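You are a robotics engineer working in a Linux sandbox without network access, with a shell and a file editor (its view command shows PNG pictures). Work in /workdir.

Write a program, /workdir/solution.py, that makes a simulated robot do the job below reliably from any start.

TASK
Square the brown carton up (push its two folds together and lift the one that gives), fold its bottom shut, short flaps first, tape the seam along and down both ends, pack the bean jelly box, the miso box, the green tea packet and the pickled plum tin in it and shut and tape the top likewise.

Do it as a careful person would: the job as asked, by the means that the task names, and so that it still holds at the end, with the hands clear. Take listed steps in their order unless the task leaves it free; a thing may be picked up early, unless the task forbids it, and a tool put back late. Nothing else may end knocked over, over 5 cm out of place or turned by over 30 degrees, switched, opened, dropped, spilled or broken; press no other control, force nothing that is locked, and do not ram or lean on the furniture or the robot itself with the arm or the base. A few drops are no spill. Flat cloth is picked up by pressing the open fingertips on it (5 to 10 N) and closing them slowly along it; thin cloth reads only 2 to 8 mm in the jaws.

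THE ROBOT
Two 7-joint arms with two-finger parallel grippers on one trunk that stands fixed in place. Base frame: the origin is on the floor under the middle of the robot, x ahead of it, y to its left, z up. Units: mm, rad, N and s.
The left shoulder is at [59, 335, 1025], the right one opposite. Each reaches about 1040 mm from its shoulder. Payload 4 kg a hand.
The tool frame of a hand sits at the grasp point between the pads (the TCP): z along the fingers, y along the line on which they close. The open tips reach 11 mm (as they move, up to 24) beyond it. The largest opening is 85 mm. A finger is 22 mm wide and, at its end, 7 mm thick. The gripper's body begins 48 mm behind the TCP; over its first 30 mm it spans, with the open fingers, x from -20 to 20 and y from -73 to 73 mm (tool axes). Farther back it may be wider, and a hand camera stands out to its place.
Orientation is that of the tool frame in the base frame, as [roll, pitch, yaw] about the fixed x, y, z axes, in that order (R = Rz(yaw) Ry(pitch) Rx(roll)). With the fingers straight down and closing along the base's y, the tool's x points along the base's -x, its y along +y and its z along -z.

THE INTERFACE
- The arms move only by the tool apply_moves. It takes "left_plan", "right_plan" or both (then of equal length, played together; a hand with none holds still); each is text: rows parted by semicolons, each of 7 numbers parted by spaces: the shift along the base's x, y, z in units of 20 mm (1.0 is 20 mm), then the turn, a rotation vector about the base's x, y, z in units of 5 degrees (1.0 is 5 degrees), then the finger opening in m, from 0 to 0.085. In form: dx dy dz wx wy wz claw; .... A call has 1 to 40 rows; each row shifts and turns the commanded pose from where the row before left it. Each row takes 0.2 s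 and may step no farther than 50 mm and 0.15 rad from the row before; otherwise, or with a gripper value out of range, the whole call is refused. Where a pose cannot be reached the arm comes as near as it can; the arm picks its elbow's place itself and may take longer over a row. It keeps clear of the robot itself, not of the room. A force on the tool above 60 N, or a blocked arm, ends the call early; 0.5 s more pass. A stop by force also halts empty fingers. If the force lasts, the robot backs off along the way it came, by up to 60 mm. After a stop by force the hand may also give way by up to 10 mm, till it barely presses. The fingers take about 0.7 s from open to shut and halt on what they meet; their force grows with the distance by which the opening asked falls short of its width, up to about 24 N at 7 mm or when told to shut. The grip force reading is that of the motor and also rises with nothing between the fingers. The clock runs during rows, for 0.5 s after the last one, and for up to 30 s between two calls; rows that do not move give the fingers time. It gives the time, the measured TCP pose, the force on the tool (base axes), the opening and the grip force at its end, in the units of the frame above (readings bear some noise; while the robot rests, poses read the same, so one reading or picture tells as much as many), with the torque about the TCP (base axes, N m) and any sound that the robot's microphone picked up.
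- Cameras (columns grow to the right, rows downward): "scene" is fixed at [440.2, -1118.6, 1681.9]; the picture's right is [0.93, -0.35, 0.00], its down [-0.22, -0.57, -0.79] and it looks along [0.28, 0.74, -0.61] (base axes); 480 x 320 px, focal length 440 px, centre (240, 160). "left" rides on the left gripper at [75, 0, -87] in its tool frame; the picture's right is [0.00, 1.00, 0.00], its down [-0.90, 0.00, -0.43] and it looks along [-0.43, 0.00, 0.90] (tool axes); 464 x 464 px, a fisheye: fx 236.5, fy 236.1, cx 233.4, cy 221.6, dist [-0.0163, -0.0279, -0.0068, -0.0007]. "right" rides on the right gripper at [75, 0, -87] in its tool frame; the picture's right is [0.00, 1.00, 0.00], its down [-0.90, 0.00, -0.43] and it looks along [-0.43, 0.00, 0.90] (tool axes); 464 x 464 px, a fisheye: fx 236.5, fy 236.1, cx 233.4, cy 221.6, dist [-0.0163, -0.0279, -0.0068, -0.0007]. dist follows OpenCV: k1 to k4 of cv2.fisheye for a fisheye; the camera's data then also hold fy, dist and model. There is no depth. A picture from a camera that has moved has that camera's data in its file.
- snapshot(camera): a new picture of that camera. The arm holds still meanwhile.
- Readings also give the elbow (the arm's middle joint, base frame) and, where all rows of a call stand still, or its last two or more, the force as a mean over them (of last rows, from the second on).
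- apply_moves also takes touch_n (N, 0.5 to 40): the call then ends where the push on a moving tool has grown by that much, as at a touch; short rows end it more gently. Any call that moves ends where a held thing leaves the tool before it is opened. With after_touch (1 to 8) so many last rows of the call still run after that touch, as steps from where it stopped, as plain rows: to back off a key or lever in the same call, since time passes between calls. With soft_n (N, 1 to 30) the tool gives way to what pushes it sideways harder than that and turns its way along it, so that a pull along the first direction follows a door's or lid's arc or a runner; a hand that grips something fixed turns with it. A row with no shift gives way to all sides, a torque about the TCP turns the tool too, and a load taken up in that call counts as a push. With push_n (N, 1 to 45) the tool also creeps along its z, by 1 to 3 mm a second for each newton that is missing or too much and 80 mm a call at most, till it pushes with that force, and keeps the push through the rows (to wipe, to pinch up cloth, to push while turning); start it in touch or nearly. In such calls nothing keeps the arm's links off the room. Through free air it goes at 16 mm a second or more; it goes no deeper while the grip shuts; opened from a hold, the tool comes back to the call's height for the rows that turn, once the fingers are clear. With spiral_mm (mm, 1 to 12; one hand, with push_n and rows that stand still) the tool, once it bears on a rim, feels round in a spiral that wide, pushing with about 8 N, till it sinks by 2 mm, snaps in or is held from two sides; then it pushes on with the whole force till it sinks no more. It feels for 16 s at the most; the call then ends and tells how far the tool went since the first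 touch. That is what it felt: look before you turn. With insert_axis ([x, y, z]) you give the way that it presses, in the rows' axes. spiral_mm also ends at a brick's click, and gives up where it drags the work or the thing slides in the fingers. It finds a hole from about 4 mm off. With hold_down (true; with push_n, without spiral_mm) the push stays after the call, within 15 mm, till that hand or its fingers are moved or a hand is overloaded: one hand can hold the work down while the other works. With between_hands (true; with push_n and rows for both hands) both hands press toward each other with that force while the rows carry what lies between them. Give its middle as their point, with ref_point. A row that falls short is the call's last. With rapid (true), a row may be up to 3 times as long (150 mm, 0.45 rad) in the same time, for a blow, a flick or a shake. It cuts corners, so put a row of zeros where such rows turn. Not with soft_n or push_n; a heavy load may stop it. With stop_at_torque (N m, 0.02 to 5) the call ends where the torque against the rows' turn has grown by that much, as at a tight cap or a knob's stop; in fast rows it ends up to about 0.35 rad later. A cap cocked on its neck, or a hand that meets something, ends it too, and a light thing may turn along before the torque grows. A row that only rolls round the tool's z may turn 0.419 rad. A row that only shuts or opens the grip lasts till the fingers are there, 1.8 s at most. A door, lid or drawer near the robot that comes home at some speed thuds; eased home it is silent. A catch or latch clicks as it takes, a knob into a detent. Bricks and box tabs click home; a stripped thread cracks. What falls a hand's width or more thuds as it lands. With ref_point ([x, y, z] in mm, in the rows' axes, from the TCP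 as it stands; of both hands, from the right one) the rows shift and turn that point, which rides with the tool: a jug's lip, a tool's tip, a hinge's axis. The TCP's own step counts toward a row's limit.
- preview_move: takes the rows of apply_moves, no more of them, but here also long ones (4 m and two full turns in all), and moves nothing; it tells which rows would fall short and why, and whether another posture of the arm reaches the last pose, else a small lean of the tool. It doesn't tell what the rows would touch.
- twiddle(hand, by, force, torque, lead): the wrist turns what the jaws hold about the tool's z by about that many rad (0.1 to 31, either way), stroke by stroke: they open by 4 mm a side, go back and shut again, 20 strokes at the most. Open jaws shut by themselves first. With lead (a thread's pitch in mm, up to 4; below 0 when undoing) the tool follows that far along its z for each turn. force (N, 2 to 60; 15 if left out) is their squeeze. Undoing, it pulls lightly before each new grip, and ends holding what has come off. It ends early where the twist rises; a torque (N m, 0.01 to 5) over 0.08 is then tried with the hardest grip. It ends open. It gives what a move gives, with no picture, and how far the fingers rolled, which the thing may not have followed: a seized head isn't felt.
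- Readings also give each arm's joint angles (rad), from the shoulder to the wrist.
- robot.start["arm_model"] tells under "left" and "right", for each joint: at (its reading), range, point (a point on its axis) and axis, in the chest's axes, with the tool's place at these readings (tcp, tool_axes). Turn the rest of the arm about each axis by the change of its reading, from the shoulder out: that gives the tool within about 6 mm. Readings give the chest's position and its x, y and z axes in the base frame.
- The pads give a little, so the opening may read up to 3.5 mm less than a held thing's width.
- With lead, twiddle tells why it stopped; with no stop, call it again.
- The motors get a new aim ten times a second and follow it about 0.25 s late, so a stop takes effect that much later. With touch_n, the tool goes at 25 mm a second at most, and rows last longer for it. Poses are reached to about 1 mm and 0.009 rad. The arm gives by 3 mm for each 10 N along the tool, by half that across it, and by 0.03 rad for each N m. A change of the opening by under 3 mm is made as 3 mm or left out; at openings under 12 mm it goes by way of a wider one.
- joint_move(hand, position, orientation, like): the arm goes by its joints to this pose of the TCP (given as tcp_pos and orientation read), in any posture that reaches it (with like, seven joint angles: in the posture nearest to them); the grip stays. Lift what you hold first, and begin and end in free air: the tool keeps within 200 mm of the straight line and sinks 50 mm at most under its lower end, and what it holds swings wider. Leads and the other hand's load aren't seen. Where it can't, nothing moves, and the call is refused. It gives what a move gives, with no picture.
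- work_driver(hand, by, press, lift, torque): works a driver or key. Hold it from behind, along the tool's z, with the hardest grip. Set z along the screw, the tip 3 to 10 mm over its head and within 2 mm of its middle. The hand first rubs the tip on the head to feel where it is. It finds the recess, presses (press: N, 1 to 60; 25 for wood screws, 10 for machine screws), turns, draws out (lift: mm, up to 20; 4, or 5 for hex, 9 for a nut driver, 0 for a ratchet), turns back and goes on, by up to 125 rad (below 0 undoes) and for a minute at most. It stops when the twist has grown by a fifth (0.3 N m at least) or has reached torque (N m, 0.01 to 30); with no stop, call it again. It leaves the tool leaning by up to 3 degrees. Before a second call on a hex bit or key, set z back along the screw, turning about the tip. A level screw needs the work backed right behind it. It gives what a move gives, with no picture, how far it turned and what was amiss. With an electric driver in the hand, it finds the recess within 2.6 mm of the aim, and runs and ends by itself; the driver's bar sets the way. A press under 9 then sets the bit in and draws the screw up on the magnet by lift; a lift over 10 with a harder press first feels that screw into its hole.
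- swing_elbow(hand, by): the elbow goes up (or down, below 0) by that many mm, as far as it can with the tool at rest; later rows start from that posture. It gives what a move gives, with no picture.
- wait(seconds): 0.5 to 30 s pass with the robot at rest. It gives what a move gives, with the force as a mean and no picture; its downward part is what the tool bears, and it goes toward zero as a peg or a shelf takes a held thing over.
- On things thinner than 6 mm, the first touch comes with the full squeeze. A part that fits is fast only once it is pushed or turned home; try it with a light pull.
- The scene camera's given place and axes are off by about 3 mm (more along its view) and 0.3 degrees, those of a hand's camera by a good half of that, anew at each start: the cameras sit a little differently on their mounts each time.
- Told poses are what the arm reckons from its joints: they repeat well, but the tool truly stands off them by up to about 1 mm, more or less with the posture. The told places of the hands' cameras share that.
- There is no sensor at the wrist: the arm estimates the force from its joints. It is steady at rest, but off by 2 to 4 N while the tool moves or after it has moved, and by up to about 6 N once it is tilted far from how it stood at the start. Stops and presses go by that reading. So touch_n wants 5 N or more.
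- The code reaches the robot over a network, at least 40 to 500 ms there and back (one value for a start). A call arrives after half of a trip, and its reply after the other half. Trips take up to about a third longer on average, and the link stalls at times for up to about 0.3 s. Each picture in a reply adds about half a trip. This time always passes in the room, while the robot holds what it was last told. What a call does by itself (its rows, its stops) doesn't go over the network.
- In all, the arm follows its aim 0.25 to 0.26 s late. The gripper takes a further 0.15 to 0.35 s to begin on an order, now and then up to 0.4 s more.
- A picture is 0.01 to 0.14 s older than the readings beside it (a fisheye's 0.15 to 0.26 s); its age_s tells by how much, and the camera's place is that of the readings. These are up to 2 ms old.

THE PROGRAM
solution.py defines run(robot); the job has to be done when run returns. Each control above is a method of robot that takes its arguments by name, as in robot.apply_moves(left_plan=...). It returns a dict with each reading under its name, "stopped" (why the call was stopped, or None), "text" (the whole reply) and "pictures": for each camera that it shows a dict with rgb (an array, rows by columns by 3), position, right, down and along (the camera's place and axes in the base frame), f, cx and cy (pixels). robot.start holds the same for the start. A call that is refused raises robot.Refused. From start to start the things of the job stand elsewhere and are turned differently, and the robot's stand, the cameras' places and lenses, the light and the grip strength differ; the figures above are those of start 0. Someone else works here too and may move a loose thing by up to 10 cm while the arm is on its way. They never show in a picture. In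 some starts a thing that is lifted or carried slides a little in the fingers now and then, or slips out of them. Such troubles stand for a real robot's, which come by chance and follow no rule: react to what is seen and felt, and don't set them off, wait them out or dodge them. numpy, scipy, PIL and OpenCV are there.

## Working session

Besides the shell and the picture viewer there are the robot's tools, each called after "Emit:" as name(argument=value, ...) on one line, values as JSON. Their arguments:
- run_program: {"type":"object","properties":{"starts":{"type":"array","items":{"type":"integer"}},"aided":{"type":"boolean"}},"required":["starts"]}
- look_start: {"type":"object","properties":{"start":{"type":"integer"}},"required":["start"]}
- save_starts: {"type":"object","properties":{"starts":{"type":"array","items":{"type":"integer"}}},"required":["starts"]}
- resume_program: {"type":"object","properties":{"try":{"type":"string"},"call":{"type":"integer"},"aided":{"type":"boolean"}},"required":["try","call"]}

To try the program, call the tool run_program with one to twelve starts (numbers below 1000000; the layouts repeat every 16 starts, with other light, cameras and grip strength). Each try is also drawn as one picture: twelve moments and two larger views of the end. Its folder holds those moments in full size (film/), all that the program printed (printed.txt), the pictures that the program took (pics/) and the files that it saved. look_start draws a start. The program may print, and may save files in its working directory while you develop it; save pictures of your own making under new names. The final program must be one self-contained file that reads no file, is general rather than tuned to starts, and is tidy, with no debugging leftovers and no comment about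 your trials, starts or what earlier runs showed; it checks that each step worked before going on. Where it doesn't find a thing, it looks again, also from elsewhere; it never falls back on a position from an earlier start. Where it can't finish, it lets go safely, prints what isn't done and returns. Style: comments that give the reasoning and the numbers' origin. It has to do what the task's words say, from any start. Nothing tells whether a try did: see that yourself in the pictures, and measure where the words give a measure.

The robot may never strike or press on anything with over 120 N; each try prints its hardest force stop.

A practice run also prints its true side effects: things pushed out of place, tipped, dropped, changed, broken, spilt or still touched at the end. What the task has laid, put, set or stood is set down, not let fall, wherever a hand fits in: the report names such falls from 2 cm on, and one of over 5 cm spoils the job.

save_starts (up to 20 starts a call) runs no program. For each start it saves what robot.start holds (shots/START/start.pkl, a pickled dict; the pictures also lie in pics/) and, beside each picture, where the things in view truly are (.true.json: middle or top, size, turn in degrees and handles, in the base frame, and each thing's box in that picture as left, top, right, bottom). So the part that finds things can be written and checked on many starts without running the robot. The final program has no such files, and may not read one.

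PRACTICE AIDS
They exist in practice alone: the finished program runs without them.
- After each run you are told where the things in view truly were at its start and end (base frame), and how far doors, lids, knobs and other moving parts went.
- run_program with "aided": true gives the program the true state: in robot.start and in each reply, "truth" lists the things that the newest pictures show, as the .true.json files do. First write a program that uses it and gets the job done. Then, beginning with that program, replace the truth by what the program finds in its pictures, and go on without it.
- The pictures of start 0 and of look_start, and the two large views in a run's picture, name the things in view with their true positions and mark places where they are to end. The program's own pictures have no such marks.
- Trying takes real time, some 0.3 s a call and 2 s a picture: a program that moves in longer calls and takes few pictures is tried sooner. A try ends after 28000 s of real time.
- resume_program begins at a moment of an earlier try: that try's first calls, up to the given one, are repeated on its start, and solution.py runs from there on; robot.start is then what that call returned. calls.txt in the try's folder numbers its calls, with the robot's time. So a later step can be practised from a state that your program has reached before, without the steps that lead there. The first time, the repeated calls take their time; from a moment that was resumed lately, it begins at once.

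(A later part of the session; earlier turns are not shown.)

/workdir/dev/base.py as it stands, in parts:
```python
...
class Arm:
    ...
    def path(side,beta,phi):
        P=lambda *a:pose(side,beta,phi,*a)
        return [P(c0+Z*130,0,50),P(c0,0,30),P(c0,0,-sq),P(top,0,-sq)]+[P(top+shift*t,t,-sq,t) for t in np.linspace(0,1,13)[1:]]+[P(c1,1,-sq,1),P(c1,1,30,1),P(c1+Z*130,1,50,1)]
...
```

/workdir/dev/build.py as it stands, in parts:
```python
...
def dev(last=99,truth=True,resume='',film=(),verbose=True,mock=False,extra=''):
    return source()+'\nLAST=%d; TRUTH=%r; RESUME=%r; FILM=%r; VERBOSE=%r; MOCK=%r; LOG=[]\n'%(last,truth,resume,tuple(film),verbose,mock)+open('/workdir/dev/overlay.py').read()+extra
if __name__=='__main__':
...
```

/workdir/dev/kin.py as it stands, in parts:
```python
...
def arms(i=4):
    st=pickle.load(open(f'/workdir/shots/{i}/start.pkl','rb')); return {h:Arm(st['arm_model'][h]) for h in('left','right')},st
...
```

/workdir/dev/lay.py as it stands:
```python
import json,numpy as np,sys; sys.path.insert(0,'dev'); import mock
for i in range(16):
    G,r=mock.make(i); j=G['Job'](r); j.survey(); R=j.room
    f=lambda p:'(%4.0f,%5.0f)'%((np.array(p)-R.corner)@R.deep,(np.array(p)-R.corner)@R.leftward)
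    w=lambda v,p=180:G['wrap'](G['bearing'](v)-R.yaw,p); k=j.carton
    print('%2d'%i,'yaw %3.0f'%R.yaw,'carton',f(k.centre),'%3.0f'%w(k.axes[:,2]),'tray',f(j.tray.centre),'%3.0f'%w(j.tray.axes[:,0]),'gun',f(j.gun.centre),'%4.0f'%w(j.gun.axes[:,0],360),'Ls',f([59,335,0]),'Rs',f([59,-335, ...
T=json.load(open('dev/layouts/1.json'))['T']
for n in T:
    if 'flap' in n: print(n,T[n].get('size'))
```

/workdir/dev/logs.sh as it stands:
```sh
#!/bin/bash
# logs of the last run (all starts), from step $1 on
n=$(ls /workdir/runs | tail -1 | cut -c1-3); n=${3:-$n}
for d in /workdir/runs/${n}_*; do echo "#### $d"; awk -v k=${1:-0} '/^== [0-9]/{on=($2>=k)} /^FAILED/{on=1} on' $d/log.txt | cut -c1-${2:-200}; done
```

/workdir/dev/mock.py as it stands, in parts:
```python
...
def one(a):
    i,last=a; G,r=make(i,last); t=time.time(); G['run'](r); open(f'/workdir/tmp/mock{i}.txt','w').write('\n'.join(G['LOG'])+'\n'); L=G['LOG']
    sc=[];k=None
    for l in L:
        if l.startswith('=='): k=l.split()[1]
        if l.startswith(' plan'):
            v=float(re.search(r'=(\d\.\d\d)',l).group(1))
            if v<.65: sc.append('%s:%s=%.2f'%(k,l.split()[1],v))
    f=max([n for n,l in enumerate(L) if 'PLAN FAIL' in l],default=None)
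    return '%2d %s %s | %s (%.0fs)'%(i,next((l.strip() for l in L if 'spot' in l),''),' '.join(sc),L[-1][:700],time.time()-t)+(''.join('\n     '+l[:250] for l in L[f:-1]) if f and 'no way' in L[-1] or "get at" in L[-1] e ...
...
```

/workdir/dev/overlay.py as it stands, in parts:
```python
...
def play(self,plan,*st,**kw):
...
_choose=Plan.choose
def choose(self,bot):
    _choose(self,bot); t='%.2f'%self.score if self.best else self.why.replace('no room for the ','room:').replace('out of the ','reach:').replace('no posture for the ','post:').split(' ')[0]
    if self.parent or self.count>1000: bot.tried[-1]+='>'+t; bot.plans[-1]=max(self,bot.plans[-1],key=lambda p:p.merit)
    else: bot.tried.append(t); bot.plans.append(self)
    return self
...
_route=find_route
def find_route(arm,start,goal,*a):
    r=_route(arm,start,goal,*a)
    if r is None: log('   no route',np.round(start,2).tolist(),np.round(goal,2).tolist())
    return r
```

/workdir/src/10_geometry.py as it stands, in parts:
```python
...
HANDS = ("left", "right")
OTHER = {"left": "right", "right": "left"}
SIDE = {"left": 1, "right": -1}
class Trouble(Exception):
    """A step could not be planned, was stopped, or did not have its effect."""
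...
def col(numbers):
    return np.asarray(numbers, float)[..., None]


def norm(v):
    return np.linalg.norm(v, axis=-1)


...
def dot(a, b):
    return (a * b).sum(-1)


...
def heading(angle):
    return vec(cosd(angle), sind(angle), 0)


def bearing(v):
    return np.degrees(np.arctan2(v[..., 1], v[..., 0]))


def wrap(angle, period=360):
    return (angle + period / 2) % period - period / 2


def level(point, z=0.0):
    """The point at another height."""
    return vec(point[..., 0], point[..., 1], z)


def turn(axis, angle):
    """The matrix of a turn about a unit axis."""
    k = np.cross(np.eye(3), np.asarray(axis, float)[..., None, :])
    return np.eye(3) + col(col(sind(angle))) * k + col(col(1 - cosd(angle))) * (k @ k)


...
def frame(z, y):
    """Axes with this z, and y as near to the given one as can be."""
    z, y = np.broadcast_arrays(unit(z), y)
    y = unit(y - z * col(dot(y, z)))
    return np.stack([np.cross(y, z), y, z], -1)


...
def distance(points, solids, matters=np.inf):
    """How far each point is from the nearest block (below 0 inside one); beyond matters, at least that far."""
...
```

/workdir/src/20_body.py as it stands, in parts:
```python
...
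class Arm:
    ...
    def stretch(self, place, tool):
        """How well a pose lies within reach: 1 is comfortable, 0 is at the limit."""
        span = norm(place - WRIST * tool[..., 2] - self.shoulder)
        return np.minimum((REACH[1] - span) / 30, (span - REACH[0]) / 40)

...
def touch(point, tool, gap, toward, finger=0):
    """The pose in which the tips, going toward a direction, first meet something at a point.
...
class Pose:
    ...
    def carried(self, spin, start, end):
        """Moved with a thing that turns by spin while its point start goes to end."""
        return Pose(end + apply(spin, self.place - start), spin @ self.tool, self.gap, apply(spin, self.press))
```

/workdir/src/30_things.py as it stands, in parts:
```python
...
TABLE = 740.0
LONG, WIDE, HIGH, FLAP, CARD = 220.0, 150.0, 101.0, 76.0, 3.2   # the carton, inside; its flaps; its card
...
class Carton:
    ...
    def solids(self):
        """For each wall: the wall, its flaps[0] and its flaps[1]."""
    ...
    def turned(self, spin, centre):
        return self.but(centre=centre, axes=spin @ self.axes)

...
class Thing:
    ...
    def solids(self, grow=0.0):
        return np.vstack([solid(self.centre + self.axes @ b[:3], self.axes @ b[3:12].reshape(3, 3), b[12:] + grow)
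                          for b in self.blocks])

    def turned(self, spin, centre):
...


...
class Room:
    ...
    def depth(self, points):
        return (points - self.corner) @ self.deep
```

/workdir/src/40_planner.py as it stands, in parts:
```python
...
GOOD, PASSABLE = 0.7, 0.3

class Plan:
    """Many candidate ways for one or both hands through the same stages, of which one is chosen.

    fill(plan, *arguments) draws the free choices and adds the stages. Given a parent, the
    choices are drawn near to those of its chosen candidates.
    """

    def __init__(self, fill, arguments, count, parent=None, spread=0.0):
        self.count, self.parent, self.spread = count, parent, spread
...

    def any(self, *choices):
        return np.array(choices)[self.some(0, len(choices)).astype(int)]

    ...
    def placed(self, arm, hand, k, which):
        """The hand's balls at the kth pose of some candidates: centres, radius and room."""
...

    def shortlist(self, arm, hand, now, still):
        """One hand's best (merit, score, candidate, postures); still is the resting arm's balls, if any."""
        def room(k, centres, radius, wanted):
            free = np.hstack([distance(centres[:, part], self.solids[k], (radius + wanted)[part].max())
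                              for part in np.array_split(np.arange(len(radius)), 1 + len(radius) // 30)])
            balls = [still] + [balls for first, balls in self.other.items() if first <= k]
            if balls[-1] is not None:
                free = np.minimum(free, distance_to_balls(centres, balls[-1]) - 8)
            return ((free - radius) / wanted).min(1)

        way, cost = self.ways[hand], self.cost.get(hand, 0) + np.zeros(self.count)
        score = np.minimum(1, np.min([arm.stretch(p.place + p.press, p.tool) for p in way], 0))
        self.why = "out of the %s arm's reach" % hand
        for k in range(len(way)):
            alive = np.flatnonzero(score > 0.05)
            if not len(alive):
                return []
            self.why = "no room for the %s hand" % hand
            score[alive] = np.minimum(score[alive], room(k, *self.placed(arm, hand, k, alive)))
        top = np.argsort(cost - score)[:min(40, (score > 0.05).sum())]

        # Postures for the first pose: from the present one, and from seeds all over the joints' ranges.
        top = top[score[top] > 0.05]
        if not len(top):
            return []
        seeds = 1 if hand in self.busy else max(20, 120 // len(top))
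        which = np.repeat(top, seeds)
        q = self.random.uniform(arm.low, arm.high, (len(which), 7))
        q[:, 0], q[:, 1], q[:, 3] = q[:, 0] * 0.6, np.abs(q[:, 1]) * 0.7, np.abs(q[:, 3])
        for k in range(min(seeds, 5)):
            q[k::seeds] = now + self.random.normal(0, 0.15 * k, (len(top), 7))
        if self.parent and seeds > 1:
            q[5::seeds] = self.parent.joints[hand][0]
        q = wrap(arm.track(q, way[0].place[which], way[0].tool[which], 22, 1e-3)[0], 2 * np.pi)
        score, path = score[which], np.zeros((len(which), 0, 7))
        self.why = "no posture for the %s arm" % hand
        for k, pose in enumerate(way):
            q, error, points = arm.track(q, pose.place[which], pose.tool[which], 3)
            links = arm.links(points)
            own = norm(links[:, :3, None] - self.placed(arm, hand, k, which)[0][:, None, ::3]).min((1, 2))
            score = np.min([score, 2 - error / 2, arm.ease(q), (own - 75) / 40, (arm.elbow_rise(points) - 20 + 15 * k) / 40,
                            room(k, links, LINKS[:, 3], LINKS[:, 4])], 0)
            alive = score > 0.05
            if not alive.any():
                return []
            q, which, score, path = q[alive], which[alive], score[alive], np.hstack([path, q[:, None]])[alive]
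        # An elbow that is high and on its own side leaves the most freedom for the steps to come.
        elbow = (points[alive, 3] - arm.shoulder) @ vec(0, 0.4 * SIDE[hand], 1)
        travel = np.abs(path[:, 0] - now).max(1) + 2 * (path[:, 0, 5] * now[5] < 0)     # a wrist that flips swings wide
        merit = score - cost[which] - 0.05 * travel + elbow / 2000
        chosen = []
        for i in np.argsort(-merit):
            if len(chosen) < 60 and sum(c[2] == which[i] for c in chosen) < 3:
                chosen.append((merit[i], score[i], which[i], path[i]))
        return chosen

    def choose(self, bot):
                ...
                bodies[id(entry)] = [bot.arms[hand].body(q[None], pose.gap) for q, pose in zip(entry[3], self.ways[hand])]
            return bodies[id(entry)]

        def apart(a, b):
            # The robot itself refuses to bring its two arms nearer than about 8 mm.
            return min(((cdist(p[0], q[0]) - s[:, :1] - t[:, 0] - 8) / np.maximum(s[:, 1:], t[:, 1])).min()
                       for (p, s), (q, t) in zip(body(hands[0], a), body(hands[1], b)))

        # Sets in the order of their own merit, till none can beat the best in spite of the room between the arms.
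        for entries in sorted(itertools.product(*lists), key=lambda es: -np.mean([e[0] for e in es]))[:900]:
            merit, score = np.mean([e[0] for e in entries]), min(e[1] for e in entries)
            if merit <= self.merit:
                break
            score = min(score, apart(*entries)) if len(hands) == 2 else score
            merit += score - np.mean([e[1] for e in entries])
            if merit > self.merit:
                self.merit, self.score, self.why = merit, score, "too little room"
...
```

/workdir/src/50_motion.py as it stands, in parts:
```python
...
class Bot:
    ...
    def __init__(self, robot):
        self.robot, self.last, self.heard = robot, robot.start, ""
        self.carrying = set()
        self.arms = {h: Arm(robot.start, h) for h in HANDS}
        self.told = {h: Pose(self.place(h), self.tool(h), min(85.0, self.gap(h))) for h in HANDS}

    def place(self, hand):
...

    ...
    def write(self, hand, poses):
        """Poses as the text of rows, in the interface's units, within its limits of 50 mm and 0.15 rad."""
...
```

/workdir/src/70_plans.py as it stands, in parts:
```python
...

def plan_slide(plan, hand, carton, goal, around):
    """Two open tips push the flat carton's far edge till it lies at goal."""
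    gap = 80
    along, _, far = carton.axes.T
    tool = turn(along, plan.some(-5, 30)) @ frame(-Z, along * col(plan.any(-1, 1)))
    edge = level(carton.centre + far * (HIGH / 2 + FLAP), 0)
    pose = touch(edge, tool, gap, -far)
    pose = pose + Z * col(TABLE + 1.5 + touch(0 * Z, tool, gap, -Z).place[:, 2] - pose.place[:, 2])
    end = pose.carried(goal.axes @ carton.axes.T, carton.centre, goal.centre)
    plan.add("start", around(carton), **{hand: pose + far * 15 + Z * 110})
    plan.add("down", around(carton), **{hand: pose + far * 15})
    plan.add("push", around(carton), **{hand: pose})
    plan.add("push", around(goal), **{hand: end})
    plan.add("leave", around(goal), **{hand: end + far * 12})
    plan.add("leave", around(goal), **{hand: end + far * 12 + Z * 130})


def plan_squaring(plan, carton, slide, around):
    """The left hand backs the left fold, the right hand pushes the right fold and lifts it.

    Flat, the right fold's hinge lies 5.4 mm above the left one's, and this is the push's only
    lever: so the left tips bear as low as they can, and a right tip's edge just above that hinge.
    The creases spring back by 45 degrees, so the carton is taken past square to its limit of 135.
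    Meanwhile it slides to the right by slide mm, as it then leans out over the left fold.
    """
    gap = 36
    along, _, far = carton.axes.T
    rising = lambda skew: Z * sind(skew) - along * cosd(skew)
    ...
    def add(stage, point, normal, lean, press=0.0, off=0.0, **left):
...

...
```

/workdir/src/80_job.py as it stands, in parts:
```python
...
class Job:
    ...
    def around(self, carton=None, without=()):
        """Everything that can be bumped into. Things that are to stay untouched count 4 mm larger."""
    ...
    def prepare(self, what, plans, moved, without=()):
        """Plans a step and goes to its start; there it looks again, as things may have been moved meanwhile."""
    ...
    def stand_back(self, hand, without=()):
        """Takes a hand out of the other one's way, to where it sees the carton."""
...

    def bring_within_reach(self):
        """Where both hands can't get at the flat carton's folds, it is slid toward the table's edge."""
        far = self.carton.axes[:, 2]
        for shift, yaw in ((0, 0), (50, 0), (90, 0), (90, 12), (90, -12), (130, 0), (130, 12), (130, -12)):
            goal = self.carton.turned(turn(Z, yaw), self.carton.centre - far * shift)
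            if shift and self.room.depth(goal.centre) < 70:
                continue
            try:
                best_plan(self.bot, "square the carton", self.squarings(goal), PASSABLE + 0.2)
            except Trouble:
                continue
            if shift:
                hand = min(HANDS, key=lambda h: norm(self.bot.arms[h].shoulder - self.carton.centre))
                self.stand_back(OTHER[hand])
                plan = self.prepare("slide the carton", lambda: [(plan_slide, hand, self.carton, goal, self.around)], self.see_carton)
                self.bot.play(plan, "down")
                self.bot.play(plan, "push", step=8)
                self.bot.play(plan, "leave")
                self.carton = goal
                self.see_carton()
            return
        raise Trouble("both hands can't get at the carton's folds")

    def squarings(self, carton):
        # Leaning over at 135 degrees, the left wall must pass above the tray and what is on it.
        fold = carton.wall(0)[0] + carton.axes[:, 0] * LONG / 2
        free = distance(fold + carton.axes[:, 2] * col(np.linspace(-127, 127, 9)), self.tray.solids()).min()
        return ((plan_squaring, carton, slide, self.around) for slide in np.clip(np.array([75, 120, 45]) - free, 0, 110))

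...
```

Emit:
resume_program(try="042_start0", call=52, aided=true)

```text
start 0: the program ran to its end; ended at 294 s after 65 calls; force stops 0; side effects: carton back bottom is still touched; carton front bottom is still touched; picture: runs/045_start0/film.png
truly, at the start (base frame, mm): bean jelly box middle [735.0, 153.0, 758.0], turned -95.0 degrees; brown carton inside top [680.0, -75.0, 818.0], turned -108.0 degrees; miso box middle [661.0, 199.0, 764.0], turned -95.0 degrees; green tea packet middle [580.0, 206.0, 762.0], turned -95.0 degrees; pickled plum tin middle [609.0, 107.0, 765.0], turned -95.0 degrees; green tray middle [654.0, 160.0, 747.0], turned -95.0 degrees; brown carton back bottom flap middle [592.0, -204.0, 751.0], turned to 0.0 degrees (shut 90.0, open 0.0); brown carton left bottom flap middle [652.0, -29.0, 748.0], turned to 0.0 degrees (shut 90.0, open 0.0); brown carton front bottom flap middle [638.0, -61.0, 742.0], turned to 0.0 degrees (shut 90.0, open 0.0); brown carton back wall middle [677.0, -231.0, 751.0], turned to 178.0 degrees (shut 90.0, open 0.0); brown carton right wall middle [666.0, -265.0, 744.0], turned to 2.0 degrees (shut 90.0, open 0.0); brown carton left wall middle [733.0, -55.0, 748.0], turned to 2.0 degrees (shut 90.0, open 0.0)
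truly, at the end (base frame, mm): brown carton middle [556.0, -173.0, 866.0], turned -46.0 degrees; bean jelly box middle [735.0, 153.0, 758.0], turned -95.0 degrees; brown carton inside top [612.0, -120.0, 911.0], turned -46.0 degrees; miso box middle [661.0, 199.0, 764.0], turned -95.0 degrees; green tea packet middle [580.0, 206.0, 762.0], turned -95.0 degrees; brown carton left bottom flap middle [561.0, -68.0, 913.0], turned to 90.0 degrees (shut 90.0, open 0.0); brown carton back bottom flap middle [641.0, -94.0, 917.0], turned to 90.3 degrees (shut 90.0, open 0.0); brown carton front bottom flap middle [584.0, -146.0, 917.0], turned to 90.3 degrees (shut 90.0, open 0.0); brown carton left wall middle [535.0, -40.0, 866.0], turned to 89.1 degrees (shut 90.0, open 0.0); brown carton back wall middle [668.0, -68.0, 866.0], turned to 90.9 degrees (shut 90.0, open 0.0); brown carton right bottom flap middle [664.0, -173.0, 913.0], turned to 90.0 degrees (shut 90.0, open 0.0); brown carton left top flap middle [535.0, -40.0, 781.0], turned to -0.0 degrees (shut 90.0, open 0.0); brown carton right wall middle [690.0, -201.0, 866.0], turned to 89.1 degrees (shut 90.0, open 0.0); brown carton front top flap middle [558.0, -171.0, 778.0], turned to 3.1 degrees (shut 90.0, open 0.0); brown carton back top flap middle [669.0, -67.0, 778.0], turned to -1.8 degrees (shut 90.0, open 0.0); brown carton right top flap middle [690.0, -201.0, 781.0], turned to -0.0 degrees (shut 90.0, open 0.0)
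truly, parts that move: brown carton back bottom flap turns from 90 (shut) to 0 (open) degrees: 0 at the start, 0 to 90.5 on the way, 90.3 at the end; brown carton left bottom flap turns from 90 (shut) to 0 (open) degrees: 0 at the start, -0.4 to 95.7 on the way, 90 at the end; brown carton front bottom flap turns from 90 (shut) to 0 (open) degrees: 0 at the start, 0 to 90.3 on the way, 90.3 at the end; brown carton back wall turns from 90 (shut) to 0 (open) degrees: 178 at the start, 89.8 to 178 on the way, 90.9 at the end; brown carton right wall turns from 90 (shut) to 0 (open) degrees: 2 at the start, 2 to 90.2 on the way, 89.1 at the end; brown carton left wall turns from 90 (shut) to 0 (open) degrees: 2 at the start, 2 to 90.2 on the way, 89.1 at the end; brown carton right bottom flap turns from 90 (shut) to 0 (open) degrees: -0 at the start, -0 to 96.5 on the way, 90 at the end; brown carton right top flap turns from 90 (shut) to 0 (open) degrees: -0 at the start, -0 to -0 on the way, -0 at the end
```

```bash
cd /workdir && dev/logs.sh 2 190
```

```text
#### /workdir/runs/045_start0
== 5 put it in place  call 52  t=158
 plan move the carton =1.00 1.00 0s ['r az122 ln2']
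      ## lewa=87.9 off [0 0 0] [0 0 0]
   64   179 drag+set  R e[ 0 -1  0] F[-2  0  1] g4 
   carton off by [ 4.  -3.7  0. ] 0.1 deg lewa=83.7
== 6 shut the bottom  call 68  t=182
 plan fold the short flaps =0.96 0.96 2s ['r az-113 ln5', 'l az146 ln29']
   75   198 take      R e[0 0 0] F[-2 -2 -1] g26 L e[ 0  1 -1] F[ 0 -2  1] g26 
   77   202 twist     R e[0 0 0] F[-1 -1  1] g4 L e[0 0 0] F[-1 -1  0] g4 
      ## lewa=90 off [0 0 0] [0 0 0]
   80   206 rise+near R e[-1 -1  0] F[-1  0 -1] g0 L e[0 0 0] F[-2 -1  0] g0 
      ## lewa=90.2 off [0 0 0] [0 0 0]
   82   213 fold      R e[0 0 0] F[-1 -2  2] g0 L e[ 1 -1  2] F[ 0 -3  4] g0 
      ## ribofl=89 lebofl=94.2 lewa=88.6 off [-7 -1  0] [ 0  0 -1]
   84   216 span      R e[0 0 1] F[0 1 4] g86 L e[0 0 1] F[-2 -3  4] g0 
      ## lebofl=95.7 ribofl=96.4 lewa=88.4 off [-8  0  0] [ 0  0 -1]
 plan fold a long flap =1.00 1.00 3s ['l az90 ln59', 'r az-135 ln5']
   carton off by [-5.7  5.3  0. ] 1.1 deg ribofl=94.9 lebofl=94.3 lewa=88.6
 plan fold a long flap =0.56 0.56>0.56>0.56>0.56 22s ['l az102 ln47', 'r az-135 ln5']
      why: 0.56 r fold10 [  7 -46   7] s15 ; 0.93 apart fold8 [ -7  25 -27]-[-42  15 -93]
      ## ribofl=95 lebofl=94.3 lewa=88.6 off [0 0 0] [0 0 0]
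   97   262 fold      L e[-1 -3  4] F[-5 -2  6] g0 
      ## babofl=85.2 lebofl=94.3 ribofl=95 lewa=88.5 off [0 0 0] [0 0 0]
   99   264 press     L e[-1 -3 10] F[-7  1 14] g0 
      ## babofl=90.5 lebofl=94.3 ribofl=95 lewa=88.5 batofl=1 off [0 0 0] [0 0 0]
  101   267 withdraw  R e[ 0  0 -1] F[0 0 0] g85 
  102   270 turn      L e[ 3 -2  7] F[0 0 9] g0 
      ## babofl=90.3 lebofl=90 ribofl=90 lewa=88.9 frtofl=1.2 off [-2 -1  0] [0 0 0]
 plan fold a long flap =1.00 1.00 1s ['r az-114 ln35']
      ## babofl=90.3 lebofl=90 ribofl=90 lewa=89 frtofl=1.2 off [0 0 0] [0 0 0]
  111   285 fold      R e[1 2 3] F[0 0 4] g0 
      ## babofl=90.3 frbofl=87.4 lebofl=90 ribofl=90 lewa=89.1 batofl=-1 frtofl=2.3 off [ 0 -2  0] [0 0 0]
  113   287 press     R e[ 2  2 12] F[-3  0 16] g0 
      ## babofl=90.3 frbofl=90.3 lebofl=90 ribofl=90 lewa=89.1 frtofl=1.5 off [0 0 0] [0 0 0]
  115   291 spread+ho L e[ 3  1 12] F[-4  6 19] g64 
      ## lebofl=90 frbofl=90.3 babofl=90.3 lewa=89.1 ribofl=90 frtofl=2.2 off [ 0 -1  0] [0 0 0]
== END call 117 t=294 
```

```bash
cd /workdir
python3 - <<'E'
s=open('src/40_planner.py').read()
a=s.index('class Plan:'); b=s.index('    def any(self')
s=s[:a]+'''def fittest(score):
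    """Which candidates pass; if hardly any do, those that come nearest, so that better ones can be bred from them."""
    return np.argsort(-score, kind="stable")[:max(12, (score > 0.05).sum())]


class Plan:
    """Many candidate ways for one or both hands through the same stages, of which one is chosen.

    fill(plan, *arguments) draws the free choices and adds the stages. Given a parent, the
    choices are drawn near to those of its best candidates.
    """

    def __init__(self, fill, arguments, random, count, parent=None, spread=0.0):
        self.random, self.count, self.parent, self.spread = random, count, parent, spread
        self.draws, self.stages, self.solids, self.ways, self.cost = [], [], [], {}, {}
        self.other = {}     # from which pose on a resting arm will be where (as balls), if not where it is
        self.busy = ()      # hands that are at work already, and so must go on from their present posture
        self.score, self.merit, self.best, self.joints, self.elite = -99.0, -99.0, {}, {}, []
        fill(self, *arguments)

    def some(self, low, high):
        draw = self.random.uniform(0, 1, self.count)
        if self.parent:
            near = np.resize(self.parent.draws[len(self.draws)][self.parent.elite], self.count)
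            draw = np.clip(near + self.random.normal(0, self.spread, self.count) * (np.arange(self.count) > 1), 0, 0.999)
        self.draws.append(draw)
        return low + (high - low) * draw

'''+s[b:]
a=s.index('        way, cost = self.ways[hand]'); b=s.index('        seeds = 1 if hand')
s=s[:a]+'''        way, cost = self.ways[hand], self.cost.get(hand, 0) + np.zeros(self.count)
        score = np.minimum(1, np.min([arm.stretch(p.place + p.press, p.tool) for p in way], 0))
        top = fittest(score)
        if score.max() < -1.5:
            return []
        for k in range(len(way)):
            score[top] = np.minimum(score[top], room(k, *self.placed(arm, hand, k, top)))
            top = top[fittest(score[top])]
        top = top[np.argsort(cost[top] - score[top])[:40]]

        # Postures for the first pose: from the present one, and from seeds all over the joints' ranges.
'''+s[b:]
s=s.replace('''        self.why = "no posture for the %s arm" % hand
''','').replace('''            alive = score > 0.05
            if not alive.any():
                return []
''','''            alive = fittest(score)
''')
a=s.index('        # Sets in the order of their own merit'); b=s.index('def find_route')
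s=s[:a]+'''        # Sets in the order of their own merit, till none can be among the best in spite of the room between the arms.
        ranking = []
        for entries in sorted(itertools.product(*lists), key=lambda es: -min(e[1] for e in es) - np.mean([e[0] for e in es]))[:900]:
            bonus, score = np.mean([e[0] for e in entries]), min(e[1] for e in entries)
            if len(ranking) > 5 and score + bonus <= ranking[5][0]:
                break
            score = min(score, apart(*entries)) if len(hands) == 2 else score
            ranking = sorted(ranking + [(score + bonus, score, entries)], key=lambda r: -r[0])[:6]
        self.merit, self.score, entries = ranking[0]
        self.best, self.joints = ({h: e[i] for h, e in zip(hands, entries)} for i in (2, 3))
        self.elite = [e[2] for _, _, entries in ranking for e in entries]
        return self


def best_plan(bot, what, options, enough=GOOD):
    """The plan of the first of these options, each (fill, arguments...), that is good; or else the best."""
    best = None
    for fill, *arguments in options:
        plan = Plan(fill, arguments, bot.random, 500).choose(bot)
        for spread, hopeless in ((0.25, -5), (0.18, -2), (0.12, -0.8), (0.1, 0), (0.06, 0.15)):
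            if hopeless < plan.score < enough + spread:
                plan = max(plan, Plan(fill, arguments, bot.random, 150, plan, spread).choose(bot), key=lambda p: p.merit)
        if best is None or plan.score > best.score:
            best = plan
        if plan.score >= enough:
            break
    if best is None or best.score < PASSABLE:
        raise Trouble("no way to " + what)
    return best


'''+s[b:]
s=s.replace('''        """One hand's best (merit, score, candidate, postures);''','''        """One hand's best (bonus, score, candidate, postures);''')
s=s.replace('''        merit = score - cost[which] - 0.05 * travel + elbow / 2000
        chosen = []
        for i in np.argsort(-merit):
            if len(chosen) < 60 and sum(c[2] == which[i] for c in chosen) < 3:
                chosen.append((merit[i], score[i], which[i], path[i]))''','''        bonus = elbow / 2000 - cost[which] - 0.05 * travel
        chosen = []
        for i in np.argsort(-score - bonus):
            if len(chosen) < 60 and sum(c[2] == which[i] for c in chosen) < 2:
                chosen.append((bonus[i], score[i], which[i], path[i]))''')
open('src/40_planner.py','w').write(s)
s=open('src/50_motion.py').read()
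s=s.replace('''        self.carrying = set()
''','''        self.carrying, self.random = set(), np.random.default_rng(0)
''')
open('src/50_motion.py','w').write(s)
s=open('dev/overlay.py').read()
a=s.index("    _choose(self,bot); t="); b=s.index("    if self.parent or self.count>1000")
s=s[:a]+"    _choose(self,bot); t='%.2f'%self.score if self.best else 'reach'\n"+s[b:]
open('dev/overlay.py','w').write(s)

s=open('src/70_plans.py').read()
a=s.index('def plan_slide'); b=s.index('def plan_squaring')
s=s[:a]+'''def plan_slide(plan, hand, carton, goal, around):
    """Two open tips push the flat carton's far edge till it lies at goal.

    They straddle the line on which the table's friction acts. That passes the carton's middle
    by the square of its mean radius (120 mm), times the turn (in rad) for each mm of the way.
    """
    gap = 80
    along, _, far = carton.axes.T
    way, yaw = goal.centre - carton.centre, wrap(bearing(goal.axes[:, 2]) - bearing(far))
    mean = turn(Z, yaw / 2) @ carton.axes
    aside = 120 ** 2 * np.radians(yaw) / norm(way) + (HIGH / 2 + FLAP) * (way @ mean[:, 0]) / (way @ mean[:, 2])
    tool = turn(along, plan.some(-30, 30)) @ frame(-Z, along * col(plan.any(-1, 1)))
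    pose = touch(level(carton.centre + far * (HIGH / 2 + FLAP) + along * np.clip(aside, -125, 125)), tool, gap, -far)
    pose = pose + Z * col(TABLE + 1.5 + touch(0 * Z, tool, gap, -Z).place[:, 2] - pose.place[:, 2])
    pose = pose + far * col(np.maximum(0, 9 * dot(tool[..., 2], far)))      # leaning over it, they meet its upper layer first
    plan.cost = {hand: np.abs(dot(tool[..., 2], far)) / 3}
    plan.add("start", around(carton), **{hand: pose + far * 15 + Z * 110})
    plan.add("down", around(carton), **{hand: pose + far * 15})
    for t in np.linspace(0, 1, 5):
        state = carton.turned(turn(Z, yaw * t), carton.centre + way * t)
        end = pose.carried(turn(Z, yaw * t), carton.centre, state.centre)
        plan.add("push", around(state), **{hand: end})
    plan.add("leave", around(goal), **{hand: end + goal.axes[:, 2] * 12})
    plan.add("leave", around(goal), **{hand: end + goal.axes[:, 2] * 12 + Z * 130})


'''+s[b:]
open('src/70_plans.py','w').write(s)
s=open('src/80_job.py').read()
a=s.index('    def bring_within_reach'); b=s.index('    def squarings')
s=s[:a]+'''    def handier(self):
        """Where a push on its far edge can take the flat carton so that its folds are nearer to the arms and have room."""
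        carton, room = self.carton, self.room
        length, yaw, slip = (a.ravel() for a in np.meshgrid(np.arange(40, 170, 10), np.arange(-36, 37, 3), np.arange(-15, 16, 5)))
        start = bearing(carton.axes[:, 2])
        way = -heading(start + yaw / 2 + slip) * col(length)

        def at(t, along, far):
            return carton.centre + way * t + heading(start + yaw * t + 90) * along + heading(start + yaw * t) * far

        half = (LONG + WIDE) / 2
        sides = lambda t: np.stack([at(t, a, f) for a in (-half, half) for f in np.linspace(-1, 1, 9) * (HIGH / 2 + FLAP)], 1)
        gaps = [distance(sides(t), np.vstack([self.tray.solids(), self.gun.solids()])).min(1) for t in (0.3, 0.6, 1)]
        folds = {h: at(1, half * SIDE[h], 0) for h in HANDS}
        # An arm that leans by 30 degrees reaches 860 mm over the table; a turn takes 3 mm of way for each degree.
        scores = ([(930 - norm(level(folds[h] - self.bot.arms[h].shoulder))) / 70 for h in HANDS]
                  + [(room.depth(folds[h]) - 45) / 20 for h in HANDS]
                  + [gaps[0] / 10, gaps[1] / 15, gaps[2] / 50, np.where(3 * np.abs(yaw) > length, -9, 9)])
        best = (np.minimum(1, np.min(scores, 0)) - length / 800 - np.abs(yaw) / 300 - np.abs(slip) / 150).argmax()
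        return carton.turned(turn(Z, yaw[best]), carton.centre + way[best])

    def bring_within_reach(self):
        """Where both hands can't get at the flat carton's folds, it is slid toward the table's edge."""
        bot = self.bot
        for _ in range(3):
            try:
                return best_plan(bot, "square the carton", self.squarings(self.carton), 0.4)
            except Trouble:
                hand = min(HANDS, key=lambda h: norm(bot.arms[h].shoulder - self.carton.centre))
            self.stand_back(OTHER[hand])
            plan = self.prepare("slide the carton", lambda: [(plan_slide, hand, self.carton, self.handier(), self.around)], self.see_carton)
            bot.play(plan, "down")
            bot.play(plan, "push", step=6, angle=0.03)
            bot.play(plan, "leave")
            self.carton = self.handier()
            self.see_carton()

'''+s[b:]
open('src/80_job.py','w').write(s)
E
sed -i "s/if 'PLAN FAIL' in l\],default=None)/if 'PLAN FAIL' in l],default=None); sc+=['SLID']*sum('plan slide' in l for l in L)/" dev/mock.py
time python3 dev/mock.py 3,8,12,5,11,0 6
```

```text
 3 spot [ 373.8 -565.9  740. ] -33.0 SLID | == END call 97 t=318  (65s)
 8 spot [ 362.9 -515.9  740. ] -27.0 2:square=0.50 3:square=0.43 6:fold=0.64 SLID | == END call 89 t=291  (85s)
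12 spot [ 330.7 -540.   740. ] -33.0 SLID | FAILED 2 bring the carton within reach Trouble('no free way for the arms')  (89s)
 5 spot [ 615.2 -130.2  740. ] -45.0 6:fold=0.62 SLID | == END call 65 t=211  (56s)
11 spot [637.7 235.5 740. ] -42.0 2:square=0.42 3:square=0.42 6:fold=0.54 | FAILED 6 shut the bottom Trouble('no way to fold a long flap')  (81s)
      PLAN FAIL fold a long flap ['-0.11>0.27>0.27>0.27>0.27>0.27']
           why: 0.27 l reach leave20 ; 0.34 apart fold8 [-42  15 -93]-[ -7  40 -45]
 0 spot [ 621. -116.  740.] -45.0 2:square=0.51 | == END call 63 t=207  (40s)
real	3m43.257s
user	6m51.860s
sys	0m1.039s
```

```bash
cd /workdir; ls; wc -l src/* dev/*.py
```

```text
__pycache__
dev
pics
runs
shots
solution.py
src
start0
tmp
   133 src/10_geometry.py
   178 src/20_body.py
   150 src/30_things.py
   200 src/40_planner.py
   131 src/50_motion.py
    65 src/60_vision.py
   434 src/70_plans.py
   311 src/80_job.py
   285 dev/base.py
    28 dev/base0.py
    11 dev/build.py
    42 dev/geo.py
    25 dev/kin.py
     9 dev/lay.py
    52 dev/mock.py
    19 dev/mont.py
   216 dev/overlay.py
    16 dev/plan_view.py
    26 dev/room.py
    12 dev/shots.py
    14 dev/tips.py
  2357 total
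```

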